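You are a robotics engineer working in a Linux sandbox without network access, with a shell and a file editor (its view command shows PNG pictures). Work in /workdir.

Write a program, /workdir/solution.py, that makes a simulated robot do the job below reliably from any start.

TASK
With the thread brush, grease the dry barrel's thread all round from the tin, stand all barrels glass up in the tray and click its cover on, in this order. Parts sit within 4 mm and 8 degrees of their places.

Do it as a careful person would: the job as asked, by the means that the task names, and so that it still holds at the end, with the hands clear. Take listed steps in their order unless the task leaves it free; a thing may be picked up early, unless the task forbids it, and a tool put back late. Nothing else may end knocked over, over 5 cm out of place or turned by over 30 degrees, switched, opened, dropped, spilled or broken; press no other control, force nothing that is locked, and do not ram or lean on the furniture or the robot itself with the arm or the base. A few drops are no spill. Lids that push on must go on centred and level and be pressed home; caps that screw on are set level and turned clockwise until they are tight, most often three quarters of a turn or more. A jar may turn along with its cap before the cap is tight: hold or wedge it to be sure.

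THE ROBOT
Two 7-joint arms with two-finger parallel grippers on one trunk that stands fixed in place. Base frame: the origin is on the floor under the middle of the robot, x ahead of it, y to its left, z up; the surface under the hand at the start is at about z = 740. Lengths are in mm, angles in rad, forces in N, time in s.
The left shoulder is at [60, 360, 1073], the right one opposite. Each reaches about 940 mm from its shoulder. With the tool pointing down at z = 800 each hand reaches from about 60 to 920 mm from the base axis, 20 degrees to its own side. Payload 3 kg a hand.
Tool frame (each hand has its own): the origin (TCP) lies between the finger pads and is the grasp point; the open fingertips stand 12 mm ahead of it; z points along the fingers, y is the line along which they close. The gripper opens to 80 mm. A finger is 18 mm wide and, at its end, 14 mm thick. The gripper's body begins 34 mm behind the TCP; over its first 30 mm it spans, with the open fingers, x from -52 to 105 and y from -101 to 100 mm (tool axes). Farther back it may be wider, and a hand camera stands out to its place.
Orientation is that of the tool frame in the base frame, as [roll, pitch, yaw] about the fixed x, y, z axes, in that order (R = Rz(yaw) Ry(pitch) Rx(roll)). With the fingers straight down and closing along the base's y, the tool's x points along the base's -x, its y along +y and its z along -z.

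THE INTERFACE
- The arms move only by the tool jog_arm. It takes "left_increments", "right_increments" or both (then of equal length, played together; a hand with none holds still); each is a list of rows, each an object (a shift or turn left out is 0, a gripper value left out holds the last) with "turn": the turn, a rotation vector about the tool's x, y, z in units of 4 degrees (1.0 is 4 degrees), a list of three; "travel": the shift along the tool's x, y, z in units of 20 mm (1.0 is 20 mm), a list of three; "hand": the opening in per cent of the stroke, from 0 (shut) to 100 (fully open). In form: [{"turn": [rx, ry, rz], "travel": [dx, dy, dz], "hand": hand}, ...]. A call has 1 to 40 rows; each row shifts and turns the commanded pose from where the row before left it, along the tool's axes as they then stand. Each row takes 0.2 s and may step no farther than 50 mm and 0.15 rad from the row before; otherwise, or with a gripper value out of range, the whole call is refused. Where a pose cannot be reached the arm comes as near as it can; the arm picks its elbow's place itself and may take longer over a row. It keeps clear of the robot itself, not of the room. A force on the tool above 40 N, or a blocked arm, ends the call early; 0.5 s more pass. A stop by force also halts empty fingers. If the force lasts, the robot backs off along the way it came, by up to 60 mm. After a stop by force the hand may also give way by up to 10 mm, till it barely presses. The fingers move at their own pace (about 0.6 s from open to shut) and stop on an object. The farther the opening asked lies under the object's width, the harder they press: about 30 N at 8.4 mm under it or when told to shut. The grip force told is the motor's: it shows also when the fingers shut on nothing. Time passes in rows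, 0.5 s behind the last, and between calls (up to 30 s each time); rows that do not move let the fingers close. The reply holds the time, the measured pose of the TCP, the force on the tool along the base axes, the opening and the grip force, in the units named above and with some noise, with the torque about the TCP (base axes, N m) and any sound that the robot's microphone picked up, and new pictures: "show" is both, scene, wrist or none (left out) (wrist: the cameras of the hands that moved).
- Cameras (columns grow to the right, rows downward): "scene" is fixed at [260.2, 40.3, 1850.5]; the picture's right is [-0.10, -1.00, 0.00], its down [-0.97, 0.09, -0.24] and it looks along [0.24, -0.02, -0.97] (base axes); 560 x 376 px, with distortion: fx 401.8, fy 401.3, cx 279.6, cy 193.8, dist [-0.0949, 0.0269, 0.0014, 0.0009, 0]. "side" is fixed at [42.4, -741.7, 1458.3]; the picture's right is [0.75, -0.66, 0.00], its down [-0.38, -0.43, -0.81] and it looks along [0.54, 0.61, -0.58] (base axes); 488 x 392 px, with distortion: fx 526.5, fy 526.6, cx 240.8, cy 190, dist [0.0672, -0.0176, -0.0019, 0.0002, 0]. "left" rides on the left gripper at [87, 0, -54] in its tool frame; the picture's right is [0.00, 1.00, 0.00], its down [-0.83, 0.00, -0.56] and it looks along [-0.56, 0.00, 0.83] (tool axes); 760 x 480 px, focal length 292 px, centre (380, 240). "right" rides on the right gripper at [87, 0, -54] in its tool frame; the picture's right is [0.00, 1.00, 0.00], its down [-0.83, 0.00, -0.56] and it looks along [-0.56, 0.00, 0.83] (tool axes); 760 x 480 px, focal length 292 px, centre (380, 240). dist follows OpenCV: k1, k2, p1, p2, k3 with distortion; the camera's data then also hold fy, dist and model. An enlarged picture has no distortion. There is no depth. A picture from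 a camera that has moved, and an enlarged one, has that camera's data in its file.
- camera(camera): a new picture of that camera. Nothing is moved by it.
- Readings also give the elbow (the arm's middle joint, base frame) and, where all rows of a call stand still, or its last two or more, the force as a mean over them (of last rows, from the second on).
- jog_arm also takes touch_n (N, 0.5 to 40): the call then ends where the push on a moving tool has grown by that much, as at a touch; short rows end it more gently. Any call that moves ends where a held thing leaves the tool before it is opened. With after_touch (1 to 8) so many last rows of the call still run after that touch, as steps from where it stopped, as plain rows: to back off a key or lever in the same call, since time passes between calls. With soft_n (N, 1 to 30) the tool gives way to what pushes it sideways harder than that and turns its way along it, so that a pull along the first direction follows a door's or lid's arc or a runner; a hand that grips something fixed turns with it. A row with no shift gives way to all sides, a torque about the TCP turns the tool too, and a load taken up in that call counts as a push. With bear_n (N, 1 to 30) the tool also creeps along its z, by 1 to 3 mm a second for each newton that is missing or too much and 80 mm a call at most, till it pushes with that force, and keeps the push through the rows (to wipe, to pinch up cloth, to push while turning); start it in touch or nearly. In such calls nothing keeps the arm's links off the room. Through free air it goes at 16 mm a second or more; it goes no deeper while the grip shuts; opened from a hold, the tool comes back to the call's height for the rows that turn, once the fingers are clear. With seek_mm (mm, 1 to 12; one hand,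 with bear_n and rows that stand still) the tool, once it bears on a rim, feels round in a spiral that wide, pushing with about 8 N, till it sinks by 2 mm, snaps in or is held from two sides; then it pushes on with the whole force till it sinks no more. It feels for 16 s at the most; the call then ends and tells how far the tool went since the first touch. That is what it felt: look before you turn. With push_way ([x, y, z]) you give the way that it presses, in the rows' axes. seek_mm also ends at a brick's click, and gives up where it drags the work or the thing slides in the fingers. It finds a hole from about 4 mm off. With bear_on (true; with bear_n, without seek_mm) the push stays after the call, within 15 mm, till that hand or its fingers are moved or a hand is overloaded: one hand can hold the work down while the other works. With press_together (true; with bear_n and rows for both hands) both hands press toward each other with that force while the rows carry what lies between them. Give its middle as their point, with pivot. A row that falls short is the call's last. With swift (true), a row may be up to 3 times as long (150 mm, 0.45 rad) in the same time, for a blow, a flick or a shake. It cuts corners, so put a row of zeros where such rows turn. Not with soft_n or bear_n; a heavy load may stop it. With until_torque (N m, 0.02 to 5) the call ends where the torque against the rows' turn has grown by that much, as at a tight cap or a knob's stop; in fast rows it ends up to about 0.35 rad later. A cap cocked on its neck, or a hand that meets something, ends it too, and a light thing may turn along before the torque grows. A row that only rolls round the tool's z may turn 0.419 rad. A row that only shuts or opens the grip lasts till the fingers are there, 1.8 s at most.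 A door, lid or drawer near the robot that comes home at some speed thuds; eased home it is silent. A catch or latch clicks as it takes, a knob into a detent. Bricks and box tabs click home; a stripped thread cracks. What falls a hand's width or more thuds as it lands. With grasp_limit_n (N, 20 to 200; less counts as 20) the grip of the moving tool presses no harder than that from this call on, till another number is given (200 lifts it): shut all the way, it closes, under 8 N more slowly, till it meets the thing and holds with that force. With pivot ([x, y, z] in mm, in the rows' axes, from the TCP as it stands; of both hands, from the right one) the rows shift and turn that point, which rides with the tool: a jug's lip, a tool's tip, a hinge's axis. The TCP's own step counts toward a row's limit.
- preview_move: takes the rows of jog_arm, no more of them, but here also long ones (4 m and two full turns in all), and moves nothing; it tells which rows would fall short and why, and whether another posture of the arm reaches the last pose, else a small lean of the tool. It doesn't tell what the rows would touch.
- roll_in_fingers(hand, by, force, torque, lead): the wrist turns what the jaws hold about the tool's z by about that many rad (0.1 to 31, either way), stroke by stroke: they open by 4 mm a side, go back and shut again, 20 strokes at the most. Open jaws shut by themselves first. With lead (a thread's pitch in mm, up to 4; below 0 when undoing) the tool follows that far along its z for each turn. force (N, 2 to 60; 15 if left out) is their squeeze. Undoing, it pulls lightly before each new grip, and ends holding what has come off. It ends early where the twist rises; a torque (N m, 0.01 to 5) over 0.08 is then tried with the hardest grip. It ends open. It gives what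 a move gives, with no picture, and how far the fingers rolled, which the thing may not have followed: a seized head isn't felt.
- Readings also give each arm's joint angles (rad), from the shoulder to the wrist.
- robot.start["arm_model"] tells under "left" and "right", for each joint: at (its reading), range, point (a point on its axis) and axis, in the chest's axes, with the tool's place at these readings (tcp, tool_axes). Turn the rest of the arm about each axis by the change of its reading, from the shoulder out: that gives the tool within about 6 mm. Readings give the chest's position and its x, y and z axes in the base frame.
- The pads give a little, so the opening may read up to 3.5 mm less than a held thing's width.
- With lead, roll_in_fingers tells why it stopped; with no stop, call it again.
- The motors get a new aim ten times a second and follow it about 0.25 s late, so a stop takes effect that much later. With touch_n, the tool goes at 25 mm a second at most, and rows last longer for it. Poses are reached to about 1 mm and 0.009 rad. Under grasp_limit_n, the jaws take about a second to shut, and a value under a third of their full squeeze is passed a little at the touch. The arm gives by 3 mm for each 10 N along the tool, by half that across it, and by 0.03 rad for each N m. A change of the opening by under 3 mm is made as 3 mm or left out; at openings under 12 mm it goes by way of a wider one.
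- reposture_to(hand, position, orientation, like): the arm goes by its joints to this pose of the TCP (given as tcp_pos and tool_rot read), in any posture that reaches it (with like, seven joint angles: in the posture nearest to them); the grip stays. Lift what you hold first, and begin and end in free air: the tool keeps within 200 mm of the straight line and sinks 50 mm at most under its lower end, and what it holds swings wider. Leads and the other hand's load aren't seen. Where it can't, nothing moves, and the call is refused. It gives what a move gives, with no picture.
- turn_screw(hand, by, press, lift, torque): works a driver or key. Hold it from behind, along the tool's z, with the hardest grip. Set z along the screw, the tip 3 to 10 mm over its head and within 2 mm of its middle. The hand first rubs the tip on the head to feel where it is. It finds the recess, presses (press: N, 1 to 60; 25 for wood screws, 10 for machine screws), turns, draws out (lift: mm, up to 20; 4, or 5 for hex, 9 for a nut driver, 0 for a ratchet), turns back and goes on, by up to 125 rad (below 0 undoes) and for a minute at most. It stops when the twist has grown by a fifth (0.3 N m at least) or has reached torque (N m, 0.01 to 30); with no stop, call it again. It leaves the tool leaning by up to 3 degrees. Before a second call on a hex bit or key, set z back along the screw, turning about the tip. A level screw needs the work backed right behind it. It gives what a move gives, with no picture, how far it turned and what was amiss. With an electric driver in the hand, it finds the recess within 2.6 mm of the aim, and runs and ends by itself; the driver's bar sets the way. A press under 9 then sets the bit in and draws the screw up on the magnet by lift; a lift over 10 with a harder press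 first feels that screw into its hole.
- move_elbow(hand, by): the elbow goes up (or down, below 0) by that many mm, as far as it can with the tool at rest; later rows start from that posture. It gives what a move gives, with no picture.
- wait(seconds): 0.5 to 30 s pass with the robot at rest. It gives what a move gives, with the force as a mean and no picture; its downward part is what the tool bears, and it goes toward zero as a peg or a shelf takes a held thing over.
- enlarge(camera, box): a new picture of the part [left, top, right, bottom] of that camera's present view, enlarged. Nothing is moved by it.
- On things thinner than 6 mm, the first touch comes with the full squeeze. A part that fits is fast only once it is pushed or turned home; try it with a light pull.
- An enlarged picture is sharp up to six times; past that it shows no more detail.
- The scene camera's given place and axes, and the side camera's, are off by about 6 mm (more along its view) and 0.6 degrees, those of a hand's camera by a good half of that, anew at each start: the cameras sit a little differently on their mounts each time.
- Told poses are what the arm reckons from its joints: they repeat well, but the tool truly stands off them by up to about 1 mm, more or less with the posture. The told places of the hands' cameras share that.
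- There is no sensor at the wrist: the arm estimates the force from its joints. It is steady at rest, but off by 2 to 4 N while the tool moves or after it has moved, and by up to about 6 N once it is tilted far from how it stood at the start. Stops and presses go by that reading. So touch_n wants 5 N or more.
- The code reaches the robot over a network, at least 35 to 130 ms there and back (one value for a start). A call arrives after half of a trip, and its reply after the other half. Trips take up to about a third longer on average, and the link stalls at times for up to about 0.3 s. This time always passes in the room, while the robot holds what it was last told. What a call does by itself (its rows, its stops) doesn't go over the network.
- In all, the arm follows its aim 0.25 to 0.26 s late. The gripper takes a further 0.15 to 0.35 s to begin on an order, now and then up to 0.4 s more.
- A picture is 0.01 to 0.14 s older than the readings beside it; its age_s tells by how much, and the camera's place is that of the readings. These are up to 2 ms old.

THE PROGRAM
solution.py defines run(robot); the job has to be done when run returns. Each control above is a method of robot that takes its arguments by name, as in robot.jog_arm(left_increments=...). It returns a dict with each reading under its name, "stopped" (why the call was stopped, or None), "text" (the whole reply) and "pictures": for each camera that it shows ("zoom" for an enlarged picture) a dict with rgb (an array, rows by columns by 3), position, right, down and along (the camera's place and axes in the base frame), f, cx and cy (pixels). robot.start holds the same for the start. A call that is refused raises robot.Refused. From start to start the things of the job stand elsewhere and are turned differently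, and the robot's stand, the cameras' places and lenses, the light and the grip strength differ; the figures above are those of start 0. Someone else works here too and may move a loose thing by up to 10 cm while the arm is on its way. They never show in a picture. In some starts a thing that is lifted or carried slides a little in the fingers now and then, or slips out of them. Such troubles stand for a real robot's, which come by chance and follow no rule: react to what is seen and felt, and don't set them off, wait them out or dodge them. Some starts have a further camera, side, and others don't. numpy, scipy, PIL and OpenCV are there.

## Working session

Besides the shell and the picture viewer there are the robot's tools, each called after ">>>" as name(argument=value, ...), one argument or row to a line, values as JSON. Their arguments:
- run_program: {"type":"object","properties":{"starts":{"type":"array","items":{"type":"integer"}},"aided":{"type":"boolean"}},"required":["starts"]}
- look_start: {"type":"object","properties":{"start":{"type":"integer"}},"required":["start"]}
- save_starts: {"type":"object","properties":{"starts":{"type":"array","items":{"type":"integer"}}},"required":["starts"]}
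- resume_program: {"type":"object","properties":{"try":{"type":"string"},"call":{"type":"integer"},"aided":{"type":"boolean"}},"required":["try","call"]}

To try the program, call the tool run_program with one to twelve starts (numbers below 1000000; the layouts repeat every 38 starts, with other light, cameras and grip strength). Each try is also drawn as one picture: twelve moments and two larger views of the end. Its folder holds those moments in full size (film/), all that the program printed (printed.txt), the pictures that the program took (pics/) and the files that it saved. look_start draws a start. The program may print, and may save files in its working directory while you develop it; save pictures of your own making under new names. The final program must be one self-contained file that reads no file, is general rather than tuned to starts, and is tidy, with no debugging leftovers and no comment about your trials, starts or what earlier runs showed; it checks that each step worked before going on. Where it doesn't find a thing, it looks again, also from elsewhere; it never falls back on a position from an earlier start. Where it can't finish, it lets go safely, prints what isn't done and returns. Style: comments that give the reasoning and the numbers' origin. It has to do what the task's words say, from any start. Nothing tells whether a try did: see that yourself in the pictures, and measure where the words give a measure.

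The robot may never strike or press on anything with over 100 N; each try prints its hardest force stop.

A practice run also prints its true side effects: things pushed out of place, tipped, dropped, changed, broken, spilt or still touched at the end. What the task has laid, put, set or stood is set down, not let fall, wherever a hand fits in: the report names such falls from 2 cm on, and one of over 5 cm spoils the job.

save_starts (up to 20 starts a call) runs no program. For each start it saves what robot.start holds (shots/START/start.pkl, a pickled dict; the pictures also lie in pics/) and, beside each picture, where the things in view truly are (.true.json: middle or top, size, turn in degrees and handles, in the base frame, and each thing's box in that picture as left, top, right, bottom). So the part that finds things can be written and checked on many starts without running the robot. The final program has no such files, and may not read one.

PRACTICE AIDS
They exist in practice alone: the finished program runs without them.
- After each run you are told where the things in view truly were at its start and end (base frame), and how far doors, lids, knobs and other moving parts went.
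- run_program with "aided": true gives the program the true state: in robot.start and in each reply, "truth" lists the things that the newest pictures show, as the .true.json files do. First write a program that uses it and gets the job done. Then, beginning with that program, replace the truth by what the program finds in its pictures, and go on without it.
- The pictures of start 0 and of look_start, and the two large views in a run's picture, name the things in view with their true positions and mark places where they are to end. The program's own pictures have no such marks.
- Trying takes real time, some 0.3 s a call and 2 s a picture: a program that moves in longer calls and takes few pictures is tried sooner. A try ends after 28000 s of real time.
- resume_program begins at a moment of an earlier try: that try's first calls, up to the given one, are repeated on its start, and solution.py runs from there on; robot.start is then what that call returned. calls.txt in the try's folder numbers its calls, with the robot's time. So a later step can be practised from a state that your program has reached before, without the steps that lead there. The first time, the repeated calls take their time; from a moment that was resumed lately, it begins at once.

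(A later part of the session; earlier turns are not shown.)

```bash
cd /workdir && ls && wc -l src/* && cat mk.sh show.sh
```

```text
__pycache__
core.py
data.py
lay.py
lay.txt
lib0.py
meas.py
mk.sh
off0.npy
par.sh
pics
rep.py
runs
sheet.py
shots
show.sh
solution.py
src
start0
surv.sh
t1.py
t10.py
t11.py
t12.py
t13.py
t14.py
t15.py
t16.py
t17.py
t18.py
t19.py
t2.py
t20.py
t21.py
t22.py
t23.py
t3.py
t4.py
t5.py
t6.py
t7.py
t8.py
t9.py
t_dbg.py
t_find.py
t_plan.py
t_scene.py
t_surv.py
t_util.py
view
vis0.py
    35 src/10_head.py
   178 src/20_arm.py
    79 src/30_shapes.py
    92 src/40_view.py
   498 src/50_find.py
   223 src/60_scene.py
   535 src/70_job.py
    14 src/dev_b.py
    28 src/dev_c1.py
    18 src/dev_c2.py
     5 src/dev_c3.py
    44 src/dev_collect.py
    10 src/dev_cov.py
     7 src/dev_cov2.py
    33 src/dev_drop.py
    16 src/dev_drop2.py
    21 src/dev_e.py
    17 src/dev_g.py
    61 src/dev_log.py
    18 src/dev_s.py
     9 src/dev_s2.py
    75 src/dev_tmp.py
     5 src/dev_w.py
  2021 total
#!/bin/bash
# usage: mk.sh [dev file]  -> builds solution.py
cd /workdir; cat src/[0-9]*.py > core.py
if [ -n "$1" ]; then cat core.py src/$1 > solution.py; else cp core.py solution.py; fi
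python3 -m py_compile solution.py
for d in runs/$1_*; do echo == $d; grep -v "^   held\|elbow\|^left\|^l$\|^le$\|^lef$\|^$\|contact\|tuft\|inplace\|elbow left\|elbow right\|^plan.*seat_next\|lower stopped\|   lower -\?[01]\." $d/out.txt | sed 's/; the commanded pose[^\[]*//; s/the force on the tool changed by as much as was asked/touch/; s/Starting over from a fresh look/>>/' | cut -c1-150; done
```

```bash
cd /workdir && cat src/10_head.py src/20_arm.py src/30_shapes.py
```

```text
from collections import namedtuple
from contextlib import suppress
from functools import lru_cache

import cv2
import numpy as np
from scipy.ndimage import map_coordinates
from scipy.optimize import least_squares, minimize
from scipy.spatial.transform import Rotation


class Trouble(Exception):
    """A step did not work; whoever catches this looks again and retries."""


def unit(v):
    v = np.asarray(v, float)
    return v / (np.linalg.norm(v, axis=-1, keepdims=True) + 1e-12)


def heading(angle):
    return np.array([np.cos(angle), np.sin(angle), 0.0])


def wrap(angle, period=2 * np.pi):
    return (angle + period / 2) % period - period / 2


def apart(a, b):
    """Distance in the plane of the bench."""
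    return np.linalg.norm(np.asarray(a)[..., :2] - np.asarray(b)[..., :2], axis=-1)


UP = np.array([0.0, 0.0, 1.0])

# --------------------------------------------------------------------------
# The arms
# --------------------------------------------------------------------------
# A pose is (x, y, z, yaw, lean, side). With all angles 0 the fingers point down and the camera
# is on the robot's side. Yaw gives the heading, the way that the camera looks; lean tips the
# fingers toward the heading. Yaw is never wrapped, since the wrist cannot turn for ever.
FINGERS_DOWN = np.diag([-1.0, 1.0, -1.0])
CAMERA_AT = np.array([87.0, 0.0, -54.0])
CAMERA_AXES = np.array([[0, 1, 0], [-0.8272, 0, -0.5619], [-0.5619, 0, 0.8272]]).T


def pose(place, yaw=0.0, lean=0.0):
    """One pose, or one for each of many yaws."""
    return np.stack(np.broadcast_arrays(*place[:3], yaw, lean, 0.0), -1).astype(float)


def axes(q):
    """The tool's axes (as columns) of one pose or of many."""
    return Rotation.from_euler('ZYX', q[..., 3:] * [1, -1, 1]).as_matrix() @ FINGERS_DOWN


def to_room(q, points):
    return points @ np.swapaxes(axes(q), -1, -2) + q[..., None, :3]


def to_tool(q, points):
    return (points - q[:3]) @ axes(q)


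def moved(q, shift):
    return q + np.concatenate([shift, np.zeros_like(shift)], -1)


def at_height(q, z):
    return moved(q, (z - q[..., 2:3]) * UP)


def pose_for(place, in_tool, yaw, lean):
    """The pose that brings a point riding with the tool to the given place."""
    q = pose(place, yaw, lean)
    return moved(q, -axes(q) @ in_tool)


def path_through(poses, step, turn):
    """Poses after the first along straight legs, no farther apart than step mm and turn rad."""
    path = []
    for a, b in zip(poses, poses[1:]):
        n = int(np.ceil(max(np.linalg.norm((b - a)[:3]) / step, np.abs((b - a)[3:]).sum() / turn, 1e-6)))
        path += [a + (b - a) * (i + 1) / n for i in range(n)]
    return path


class Arm:
    def __init__(self, robot, name):
        self.robot, self.name, self.sign = robot, name, 1 if name == 'left' else -1
        self.shoulder = np.array([60.0, 360.0 * self.sign, 1073.0])
        self.park_pose = pose((380, 480 * self.sign, 1020))
        self.mount_error = np.zeros(6)
        self.load = None
        self.missed = []  # poses that it failed to get to
        self.reply = robot.start
        self.q = np.zeros(6)
        self.q = self.measured()

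    def reading(self, what):
        return np.array(self.reply[f'{self.name}_{what}'], float)

    def measured(self, among=None):
        """The measured pose, its yaw counted like that of the nearest pose among those given."""
        turn = Rotation.from_euler('xyz', self.reading('tool_rot')).as_matrix() @ FINGERS_DOWN
        q = np.r_[self.reading('tcp_pos'), Rotation.from_matrix(turn).as_euler('ZYX') * [1, -1, 1]]
        near = min(among or [self.q], key=lambda p: np.linalg.norm(p[:3] - q[:3]) + 50 * abs(wrap(p[3] - q[3])))
        q[3] = near[3] + wrap(q[3] - near[3])
        return q

    def width(self):
        return float(self.reading('gripper_width'))

    def clicked(self):
        return any('heard' in line and ('snap' in line or 'click' in line) for line in self.reply['text'].splitlines())

    def bearing(self, place):
        d = np.asarray(place)[..., :2] - self.shoulder[:2]
        return np.arctan2(d[..., 1], d[..., 0])

    def yaws(self, place):
        """Headings that the wrist can take over this place; its range is lopsided."""
        return self.bearing(place) - self.sign * np.arange(-1.8, 3.45, 0.13)

    def ease(self, qs):
        """How far inside the arm's range each pose lies: below 0 is out of it, 1 is comfortable.

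        Link lengths are those of robot.start['arm_model']. The elbow is taken as straight above the
        line from shoulder to wrist; the arm picks its own, so preview_move has the last word."""
        qs = np.atleast_2d(qs)
        tool = axes(qs)
        z = tool[..., 2]
        flange = qs[:, :3] - 207 * z
        forearm = unit(flange - self.shoulder)
        for _ in range(4):
            out = unit(forearm - z * np.sum(forearm * z, 1, keepdims=True))
            line = flange - 88 * out - self.shoulder
            span = np.linalg.norm(line, axis=1)
            cosine = (span ** 2 + 392.8 ** 2 - 326.6 ** 2) / (2 * span * 392.8)
            dip = (np.arccos(np.clip(cosine, -1, 1)) + 0.212)[:, None]
            line = unit(line)
            forearm = line * np.cos(dip) - unit(UP - line * line[:, 2:]) * np.sin(dip)
        bend = np.arctan2(np.sum(forearm * out, 1), np.sum(forearm * z, 1))
        roll = np.arctan2(np.sum(out * tool[..., 1], 1), -np.sum(out * tool[..., 0], 1))
        nominal = self.bearing(qs) - qs[:, 3]
        roll = self.sign * (nominal + wrap(roll - nominal))
        return np.min([(711 - span) / 25, (bend - 0.25) / 0.25, (3.5 - roll) / 0.4, (roll + 1.93) / 0.4,
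                       (span - 250) / 50, np.ones(len(qs))], axis=0)

    def rows(self, path):
        rows = []
        for a, b in zip([self.q] + path, path):
            turn = Rotation.from_matrix(axes(a).T @ axes(b)).as_rotvec()
            rows.append({'travel': (to_tool(a, b[:3]) / 20).tolist(), 'turn': (np.degrees(turn) / 4).tolist()})
        return rows

    def can_follow(self, *poses):
        rows = self.rows(path_through([self.q, *poses], 250, 0.7))
        try:
            return 'every row is in reach' in self.robot.preview_move(**{self.name + '_increments': rows})['text']
        except self.robot.Refused:
            return False

    def go(self, *poses, opening=None, step=40, turn=0.14, rest=1, **options):
        """Move through the poses (opening in mm); returns whether the tool got there.

        Rows count from the commanded pose, which is not told: self.q is its estimate. The measured
        pose strays from it by 0.5 mm and 0.005 rad, so it only partly corrects the estimate."""
        path = path_through([self.q, *poses], step, turn)
        path += [path[-1] if path else self.q] * rest
        while path:
            part, path = path[:40], path[40:]
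            rows = self.rows(part)
            if opening is not None:
                rows[0]['hand'] = opening / 0.8
            self.reply = self.robot.jog_arm(**{self.name + '_increments': rows}, **options)
            if self.reply['stopped'] or 'out of reach' in self.reply['text']:
                self.q = self.measured([self.q] + part)
                if not self.reply['stopped']:
                    self.missed += poses[-1:]
                return False
            self.q = part[-1] + (self.measured(part[-1:]) - part[-1]) * np.repeat([0.7, 0.4], 3)
        return True

    def move(self, *poses, **options):
        if not self.go(*poses, **options):
            raise Trouble(f"the {self.name} arm did not get there ({self.reply['stopped'] or 'out of reach'})")

    def raise_elbow(self):
        """The elbow swivels of itself over many moves, and may end up in the other arm's way."""
        with suppress(self.robot.Refused):
            for _ in range(3):
                height = self.reading('elbow')[2]
                if height < self.shoulder[2] + 292:  # the upper arm is 327 mm long
                    self.reply = self.robot.move_elbow(hand=self.name, by=150)
                if self.reading('elbow')[2] < height + 3:
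                    break

    def seek(self, force, radius):
        """Press straight down and feel round in a spiral till the load sinks into its place."""
        self.go(rest=5, bear_n=force, seek_mm=radius, push_way=(-UP @ axes(self.q)).tolist())
        self.q = self.measured()

    def look(self):
        return View(self.robot.camera(camera=self.name)['pictures'][self.name], self)

    def look_closely(self, place, size):
        """An enlarged picture of so many mm round a place."""
        d = (to_tool(self.q, place) - CAMERA_AT) @ CAMERA_AXES
        middle, half = [380, 240] + 292 * d[:2] / d[2], 292 * size / 2 / d[2]
        box = np.r_[middle - half, middle + half].clip(0, [760, 480] * 2)
        return View(self.robot.enlarge(camera=self.name, box=box.round().astype(int).tolist())['pictures']['zoom'], self)

# --------------------------------------------------------------------------
# Shapes (mm), as measured in close pictures of the parts and of the hand
# --------------------------------------------------------------------------
BENCH = 740.0
MAT = BENCH + 12


def ring(radius, z, n=24):
    a = np.arange(n) * 2 * np.pi / n
    return np.stack([radius * np.cos(a), radius * np.sin(a), np.full(n, float(z))], 1)


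def rounded(length, width, radius, z):
    """Outline of a rectangle with round corners."""
    a = (np.linspace(0, np.pi / 2, 5) + np.arange(4)[:, None] * np.pi / 2).ravel()
    x = np.repeat([1, -1, -1, 1], 5) * (length / 2 - radius) + radius * np.cos(a)
    y = np.repeat([1, 1, -1, -1], 5) * (width / 2 - radius) + radius * np.sin(a)
    return np.stack([x, y, np.full(20, float(z))], 1)


def lattice(xs, ys, zs):
    return np.stack(np.meshgrid(xs, ys, zs, indexing='ij'), -1).reshape(-1, 3).astype(float)


def placed(points, place, yaw=0.0):
    """Points given in a thing's own frame, for one place and yaw or for many."""
    c, s = np.cos(yaw)[..., None], np.sin(yaw)[..., None]
    x, y, z = points.T
    return np.stack([c * x - s * y, s * x + c * y, z + 0 * c], -1) + np.asarray(place)[..., None, :3]


# A barrel: foot 0-5, thread 5-20, plain collar 20-36, glass on top; given about its middle.
BARREL_RADIUS, BARREL_HEIGHT = 12.0, 36.0
BARREL = np.vstack([ring(10, -18), ring(12, -13), ring(12, 18)])
TRAY = np.vstack([rounded(187.6, 98.4, 9.5, 0), rounded(187.6, 98.4, 9.5, 2), rounded(185.6, 95.7, 8.5, 21)])
TRAY_HEIGHT, POCKET_FLOOR = 22.0, 4.0
POCKETS = lattice([-67.5, -22.5, 22.5, 67.5], [-22.5, 22.5], [POCKET_FLOOR])
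COVER = np.vstack([rounded(195.5, 105.2, 8.5, 0), rounded(191.3, 101.5, 8.5, 9.3), rounded(173.5, 83.3, 8, 29.4)])
COVER_HOME = 15.5  # of its rim over the tray's underside once it has clicked on
TIN = ring(30, 20, 32)
GREASE_LEVEL = 17.5
BRUSH_HALF = 105.0
BRUSH = np.vstack([ring(4.5, -BRUSH_HALF, 8), ring(4.5, BRUSH_HALF, 8)])
TUFT, RED, WHITE = ('yellow', 0, 19), ('red', 61, 118), ('pale', 118, 200)  # from and to how far behind the tip
# The base and the two posts of the brush's rest, each with its place along the brush.
REST = [(lattice([-half, half], [-15, 15], [top]), along) for half, top, along in ((67, 4, -3), (6, 27, -60), (6, 27, 53))]


def hand_pieces(opening):
    """The hand as convex pieces in the tool frame; the fingers come first."""
    pieces = []
    for side in (-1, 1):
        inner = side * opening / 2
        pieces.append(lattice([-9, 9], [inner, inner + side * 14], [-6, 12]))
        pieces.append(np.vstack([lattice([-9, 9], [inner, inner + side * 15], [-6]),
                                 lattice([-11, 11], [inner, inner + side * 26], [-20, -36])]))
    return pieces + [lattice([-21, 21], [-101, 101], [-34, -100]), lattice([-52, -21], [-18, 18], [-46, -82]),
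                     np.array([[x, y, z] for x, z in ((92, -49), (105, -68), (85, -83), (71, -63), (21, -70))
                               for y in (-14.0, 14.0)]),
                     np.vstack([ring(46, -105, 8), ring(60, -260, 8)])]


@lru_cache(None)
def hand_points(opening):
    """Points all over the hand, closest together on its small pieces."""
    share = np.linspace(0, 1, 25)[:, None, None, None]
    points = []
    for piece in hand_pieces(opening):
        between = (piece * share + piece[:, None] * (1 - share)).reshape(-1, 3)
        spacing = np.ptp(piece, axis=0).min() / 2.5
        points += [piece, between[np.unique(np.round(between / spacing), axis=0, return_index=True)[1]]]
    return np.vstack(points)


def tip_depth(lean):
    """How far the lowest corner of the fingertips lies under the TCP."""
    return 12 * np.cos(lean) + 9 * abs(np.sin(lean))
```

```bash
cd /workdir && cat src/40_view.py && sed -n 1,260p src/50_find.py
```

```text
# --------------------------------------------------------------------------
# Pictures
# --------------------------------------------------------------------------
def ramp(x, zero, one):
    return np.clip((x - zero) / (one - zero), 0, 1)


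class View:
    """One picture of a hand camera, turned into maps of how much each pixel is of one kind."""

    def __init__(self, picture, arm):
        self.arm, self.f = arm, picture['f']
        self.centre = np.array([picture['cx'], picture['cy']]) - 0.5
        self.told_place = np.array(picture['position'], float)
        self.told_axes = np.array([picture['right'], picture['down'], picture['along']], float).T
        self.shape = picture['rgb'].shape[:2]
        self.hidden = np.zeros(self.shape, np.uint8)
        self.q = arm.measured()
        for piece in hand_pieces(arm.width())[:4]:
            self.paint(self.hidden, to_room(self.q, piece), self.f / 30)
        if arm.load and arm.load.thing.kind != 'film':
            self.paint(self.hidden, to_room(self.q, arm.load.points), self.f / 30)

        # The mat is pink and the bench teal: both have red and green far apart and blue level with
        # green, while the parts are close to grey. They also give this picture's cast and exposure.
        r, g, b = cv2.GaussianBlur(picture['rgb'].astype(np.float32), (0, 0), 0.7).transpose(2, 0, 1) + 1
        level = (b > 0.85 * g) & (b < 1.2 * g)
        pink = level & (r > np.minimum(1.35 * g, 250)) & (r < 2.3 * g) & (r > np.maximum(g + 20, 110))
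        teal = level & (g > 1.4 * r) & (g > 40)

        def usual(values, otherwise):
            return float(np.median(values)) if len(values) > 2000 else otherwise
        green = usual(g[pink], 1.26 * usual(g[teal], 107))
        # In a bright picture the mat's red is clipped, and is made up from its green. White stays white.
        white = ramp(g, min(1.25 * green, 236), min(1.4 * green, 250))
        r += level * ramp(r, 245, 253) * (1 - white) * np.maximum(1.7 * g - r, 0)
        gain = np.maximum(135 / green, 0.9 * ramp(g, 0, 240) ** 4)
        r, g, b = gain * r, gain * g, gain * b * 1.03 / usual((b / g)[pink | teal], 1.03)
        hue = r / g / usual((r / g)[teal], 0.56)
        top = np.maximum(r, np.maximum(g, b))
        mat = np.minimum(ramp((r - g) / usual((r - g)[pink], 105), 0.25, 0.8), ramp(r / usual(r[pink], 240), 0.35, 0.8))
        bench = ramp((g - r) / usual((g - r)[teal], 46), 0.2, 0.8)
        thing = 1 - np.maximum(mat, bench)
        self.maps = {
            'mat': mat * ramp(b / g, 0.75, 0.9),
            'thing': thing,
            'dim': thing * ramp(top, 185, 125),
            'dark': thing * ramp(top, 135, 75),
            'glass': thing * ramp(top, 45, 80) * np.maximum(ramp(b / g, 1.02, 1.13), ramp(b, 190, 240)),
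            'yellow': ramp(b / g, 0.99, 0.86) * ramp(g, 30, 55),
            'cream': b / g,
            'pale': ramp(np.minimum(r, g), 140, 185) * ramp(r / g, 1.35, 1.15),
            'film': ramp(hue, 1.12, 1.43) * ramp(hue, 2.35, 2.05) * ramp(g, 65, 95),
            'red': ramp(r / g, 2.1, 2.8) * ramp(r, 110, 160) * ramp(b / g, 1.5, 1.25),
        }

    def pixels(self, points):
        error = self.arm.mount_error
        d = ((points - self.told_place) @ self.told_axes - error[:3]) @ cv2.Rodrigues(np.radians(error[3:]))[0]
        return self.centre + self.f * d[..., :2] / np.maximum(d[..., 2:], 1.0)

    def paint(self, mask, points, grow=0.0):
        """Mark the outline of a convex thing, grown by so many pixels."""
        u = self.pixels(points)[:, None] + ring(grow, 0, 8)[:, :2]
        cv2.fillConvexPoly(mask, cv2.convexHull(np.round(u.reshape(-1, 2).clip(-9e3, 9e3)).astype(np.int32)), 1)

    def read(self, kind, u, ignore=None):
        """A map's values at pixels; NaN off the picture and behind the hand."""
        image = np.where(self.hidden if ignore is None else self.hidden | ignore, np.nan, self.maps[kind])
        return map_coordinates(image, [u[..., 1], u[..., 0]], order=1, cval=np.nan)

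    def sample(self, kind, points, ignore=None):
        return self.read(kind, self.pixels(points), ignore)


def mean(values, axis=0, otherwise=np.nan):
    """Mean of what was seen."""
    values = np.asarray(values)
    seen = np.sum(~np.isnan(values), axis)
    return np.where(seen > 0, np.nansum(values, axis) / np.maximum(seen, 1), otherwise)


# The part of the bench that the hands can work on, in cells of 2 mm.
CELL = 2.0
GRID = lattice(np.arange(280, 1060, CELL), np.arange(-760, 560, CELL), [0]).reshape(390, 660, 3)


def from_above(views, kind, z):
    """For each view, a map of the bench that is true for what lies at height z."""
    return np.array([view.sample(kind, GRID + z * UP) for view in views])


# --------------------------------------------------------------------------
# Finding things: a rough search in the maps from above, then a fit of the outline
# --------------------------------------------------------------------------
class Outline:
    """Edges found in a picture along the expected outline of a convex thing."""

    def __init__(self, view, points, kind, reach_mm):
        u = view.pixels(points)
        self.view = view
        self.scale = view.f / np.linalg.norm(points.mean(0) - view.told_place)
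        corners = cv2.convexHull(u.astype(np.float32), returnPoints=False)[:, 0]
        loop = np.r_[corners, corners[0]]
        run = np.r_[0, np.cumsum(np.linalg.norm(np.diff(u[loop], axis=0), axis=1))]
        at = np.linspace(0, run[-1], int(np.clip(run[-1] / 3, 16, 90)), endpoint=False)
        leg = np.searchsorted(run, at, side='right') - 1
        first, second = loop[leg], loop[leg + 1]
        share = ((at - run[leg]) / np.diff(run)[leg])[:, None]
        middle = view.pixels(points[first] * (1 - share) + points[second] * share)
        normal = unit((u[second] - u[first])[:, ::-1] * [1, -1])
        normal *= np.sign(np.sum((middle - u.mean(0)) * normal, 1, keepdims=True))

        # The edge is where the map falls most steeply going outward, over a span that outlasts blur.
        span = max(1.5, view.f / 400)
        steps = np.arange(-1, 1.001, 0.05) * max(reach_mm * self.scale, 2.0)
        along = middle[:, None] + steps[:, None] * normal[:, None]
        fall = view.read(kind, along - span * normal[:, None]) - view.read(kind, along + span * normal[:, None])
        seen = ~np.isnan(fall).any(1)
        fall = np.nan_to_num(fall)
        best = fall.argmax(1)
        peak = fall.max(1)
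        near = np.abs(steps - steps[best][:, None]) <= span + steps[1] - steps[0]
        weight = np.maximum(fall - 0.7 * peak[:, None], 0) * near + 1e-9
        offset = np.sum(weight * steps, 1) / weight.sum(1)
        good = seen & (peak > 0.25) & (best > 0) & (best < len(steps) - 1)
        self.count, self.seen = len(at), seen.sum()
        self.first, self.second, self.share, self.normal = first[good], second[good], share[good], normal[good]
        self.found = (middle + offset[:, None] * normal)[good]

    def misses(self, points):
        """How many pixels the found edges lie outside this outline."""
        u = self.view.pixels(points[self.first] * (1 - self.share) + points[self.second] * self.share)
        return np.sum((self.found - u) * self.normal, 1)


def fit(outlines_of, start, slack, kind='thing', reaches=(6, 3, 1.5)):
    """Adjust numbers so that outlines lie on the edges; outlines_of(numbers) lists (view, points).

    slack is how far each number may plausibly be from its start. One more unknown takes up what
    blur and sharpening add to every outline. Also returns the share of the outline confirmed."""
    start, slack = np.r_[start, 0.0], np.r_[slack, 0.3]
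    x = start.copy()
    for reach in reaches:
        found = [Outline(view, points, kind, reach) for view, points in outlines_of(x[:-1])]

        def misses(x):
            return np.concatenate([o.misses(points) - x[-1] for o, (_, points) in zip(found, outlines_of(x[:-1]))])
        tolerance = np.concatenate([np.full(len(o.found), max(0.4, o.scale * reach / 8)) for o in found])

        def cost(x):
            r = misses(x) / tolerance
            return np.r_[np.sign(r) * np.sqrt(np.log1p(r * r)), (x - start) / slack]
        x = least_squares(cost, x, x_scale=slack, max_nfev=12).x
    close = np.concatenate([np.full(len(o.found), max(1.0, 0.7 * o.scale)) for o in found])
    whole = max(sum(o.seen for o in found), 0.5 * sum(o.count for o in found))
    return x[:-1], np.sum(np.abs(misses(x)) < close) / whole


class Thing:
    """A thing that lies flat: place is the middle of its underside."""

    def __init__(self, shape, place, yaw=0.0, kind='thing'):
        self.shape, self.place, self.yaw, self.kind = shape, np.array(place, float), yaw, kind

    def at(self, points):
        return placed(np.atleast_2d(points), self.place, self.yaw)

    def own(self, points):
        """Points of the room in the thing's own frame."""
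        d = np.asarray(points) - self.place
        c, s = np.cos(self.yaw), np.sin(self.yaw)
        return np.stack([c * d[..., 0] + s * d[..., 1], c * d[..., 1] - s * d[..., 0], d[..., 2]], -1)

    def distance(self, points, half=None, height=None):
        """Distance of points from the box round the thing, below 0 inside it."""
        half = self.shape[:, :2].max(0) if half is None else half
        d = self.own(points)
        d = np.concatenate([np.abs(d[..., :2]) - half, d[..., 2:] - (height or self.shape[:, 2].max())], -1)
        return np.linalg.norm(np.maximum(d, 0), axis=-1) + np.minimum(d.max(-1), 0)

    def points(self):
        return self.at(self.shape)

    def varied(self, x):
        return Thing(self.shape, self.place + [x[0], x[1], 0], self.yaw + x[2], self.kind)

    def refine(self, views):
        """Fit place and yaw; they are kept only if half the outline is confirmed."""
        x, confirmed = fit(lambda x: [(view, self.varied(x).points()) for view in views], [0, 0, 0], [8, 8, 0.1],
                           self.kind, (10, 5, 3, 1.5))
        if confirmed > 0.5:
            self.place, self.yaw = self.place + [x[0], x[1], 0], self.yaw + x[2]
        return confirmed > 0.5

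    def is_in_place(self, views, trust=0.0):
        """A rough check for views that show only a part, or an edge in shadow.

        The place moves toward what they show by the share given as trust."""
        seen = self.varied([0, 0, 0])
        if seen.refine(views) and apart(seen.points(), self.points()).max() > 8:
            return False
        self.place, self.yaw = self.place + trust * (seen.place - self.place), self.yaw + trust * (seen.yaw - self.yaw)
        x, y, z = self.shape.max(0) - [12, 12, 0]
        top = self.at(lattice(np.linspace(-x, x, 12), np.linspace(-y, y, 6), [z]))
        share = mean(ramp(np.concatenate([view.sample(self.kind, top) for view in views]), 0.4, 0.6), 0, 1.0)
        print('   inplace', self.kind, share.round(2), apart(seen.points(), self.points()).max().round(1))
        return share > 0.9


def frame_of(axis):
    """Axes whose third is the given one."""
    x = unit(np.cross([0.31, 0.57, 0.76], axis))
    return np.stack([x, np.cross(axis, x), axis], -1)


class Rod:
    """A round thing: place is its middle.

    grips tells where along its axis it may be taken when it doesn't stand, the best place first."""
    kind = 'thing'

    def __init__(self, shape, place, axis, grips):
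        self.shape, self.place, self.axis, self.grips = shape, np.array(place, float), np.array(axis, float), grips

    @property
    def upright(self):
        return self.axis[2] > 0.9

    def at(self, along):
        return self.place + np.multiply.outer(along, self.axis)

    def points(self):
        return self.shape @ frame_of(self.axis).T + self.place

    def distance(self, points):
        radius, _, half = self.shape.max(0)
        along = (points - self.place) @ self.axis
        d = np.stack([np.linalg.norm(points - self.at(along), axis=-1) - radius, np.abs(along) - half], -1)
        return np.linalg.norm(np.maximum(d, 0), axis=-1) + np.minimum(d.max(-1), 0)


class Barrel(Rod):
    """Its axis points from the foot to the glass."""

    def __init__(self, place, axis, grips=(10, 4, -2)):
        super().__init__(BARREL, place, axis, grips)
        self.dry = self.staged = False

    def varied(self, x):
        return Barrel(self.place + [x[0], x[1], 0], placed(self.axis[None], np.zeros(3), x[2])[0])

    def glass_at(self, views, radius):
        return mean([mean(view.sample('glass', self.place + ring(radius, BARREL_HEIGHT / 2))) for view in views])

    def is_reversed(self, views):
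        """The glass is 21 mm wide and the lens in the foot 13; lying, the thread is nearer the foot."""
        if self.upright:
            return self.glass_at(views, 8.5) < 0.5 * self.glass_at(views, 3)
        return greasiness(views, self.place, -self.axis) > greasiness(views, self.place, self.axis)

    def refine(self, views):
        """Fit the place if enough of the outline stands out; returns whether a barrel is there."""
        x, confirmed = fit(lambda x: [(view, self.varied(x).points()) for view in views], [0, 0, 0], [5, 5, 0.2], 'dim')
        new = self.varied(x)
        before, after = (barrel_likeness(views, barrel.place, barrel.axis) for barrel in (self, new))
        if confirmed > 0.55 or confirmed > 0.1 and after > max(0.45, before - 0.1):
            self.place, self.axis = new.place, new.axis
            return True
        # Before the black tray it has no outline at all, and only its glass shows that it is there.
        return before > 0.45 or self.upright and self.glass_at(views, 8) - self.glass_at(views, 13.5) > 0.4


def side_points(view, place, axis, heights, angles=(-0.7, 0, 0.7)):
    """Points on the side of barrels that faces the camera, and how squarely it is seen."""
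    sight = unit(view.told_place - place)
    facing = sight - axis * np.sum(sight * axis, -1, keepdims=True)
    front = unit(facing)
    across = np.cross(axis, front)
    points = [place + h * axis + BARREL_RADIUS * (front * np.cos(a) + across * np.sin(a))
              for h in heights for a in angles]
    return np.array(points), np.linalg.norm(facing, axis=-1), front, across


def greasiness(views, place, axis):
    """How yellow the thread is: a greased one is tan, a dry one black."""
    total = weight = 1e-9
    for view in views:
        points, square, _, _ = side_points(view, place, axis, (-9, -6, -3))
        value = mean(view.sample('yellow', points))
        if not np.isnan(value):
            w = ramp(square, 0.35, 0.6) / np.sum((view.told_place - place) ** 2)
            total, weight = total + 1e5 * w * value, weight + 1e5 * w
    return total / weight


def thinnest_coat(views, foot):
    """How yellow the barest patch of the thread is in side views, as a share of a full coat.

    A full coat has about 17 % less blue than green. The barrel may have slid in the fingers,
    so the thread is taken to be at the height where the yellow is."""
    def patches(lift):
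        heights, angles = lift + np.arange(0, 5, 0.25), np.linspace(-0.15, 0.15, 7)
        return [1 - mean(view.sample('cream', side_points(view, foot, UP, row + heights, angle + angles)[0]), 0, 1.0)
                for view in views for row in (6.5, 13.5) for angle in (-0.48, -0.16, 0.16, 0.48)]
    yellow = max((patches(lift) for lift in range(-9, 5)), key=np.mean)
    return min(yellow) / max(np.median(yellow), 0.13)


def find_slide(views, points):
    """How far a held barrel, its points given in the tool frame, has slid out along the fingers."""
    for view in views:
        view.hidden[:] = 0
    x, _ = fit(lambda x: [(v, to_room(v.q, points + x)) for v in views], [0, 0, 0], [2, 1, 5], 'dim', (8, 5, 3, 1.5))
    return x[2]


def barrel_likeness(views, place, axis, explained=None):
    """0 to 1 for barrels in these poses: filled outline, dark collar, glass, free ground all round."""
    scores, weights = [], []
    for i, view in enumerate(views):
        def seen(kind, points, otherwise=np.nan):
            return mean(view.sample(kind, np.array(points), explained and explained[i]), 0, otherwise)
        collar, square, front, across = side_points(view, place, axis, (7, 13))
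        thread = side_points(view, place, axis, (-10, -3))[0]
        sight = unit(view.told_place - place)
        end_on = np.sum(sight * axis, -1)
        face = [place + 18 * axis + 5.5 * d for d in (front, -front, across, -across)]
        lengthwise = np.cross(across, sight)
        lengthwise = lengthwise * (18 * square + BARREL_RADIUS * np.abs(end_on) + 5)[..., None]
        around = [place + h * axis + s * 17 * across for h in (-11, 0, 11) for s in (-1, 1)]
        around += [place + s * lengthwise + t * 4 * across for s in (-1, 1) for t in (-1, 1)]
        inside = view.sample('thing', np.array([*collar, *thread, *face]), explained and explained[i])
        dark = 1 - ramp(square, 0.2, 0.5) * (1 - seen('dark', collar, 0.5))
        glass = ramp(seen('glass', face, 0.3), 0.1, 0.6)
        # A dark background is forgiven as far as glass or a greased thread tell a barrel from it.
        telling = np.maximum(glass * ramp(end_on, 0.2, 0.5), seen('yellow', thread, 0) * ramp(square, 0.3, 0.6))
        free = 1 - 0.7 * seen('dark', around, 0.5) - 0.3 * seen('thing', around, 0.5) + 0.3 * telling
        glass = 1 - ramp(end_on, 0.2, 0.5) * (1 - glass)
        scores.append(mean(inside) ** 2 * (0.2 + 0.8 * dark) * (0.2 + 0.8 * glass) * ramp(free, 0.3, 0.9))
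        nearness = 300 / np.linalg.norm(view.told_place - place, axis=-1)
        weights.append(np.mean(~np.isnan(inside), 0) ** 2 * nearness ** 2)
    return np.nansum(np.multiply(scores, weights), 0) / (np.sum(weights, 0) + 0.02)


def smoothed(image, size_mm):
    return cv2.blur(np.nan_to_num(image).astype(np.float32), (int(size_mm / CELL) | 1,) * 2)


def find_mat(views):
    """The mat as a Thing, or None."""
    mask = (mean(from_above(views, 'mat', MAT), 0, 0.0) > 0.6).astype(np.uint8)
```

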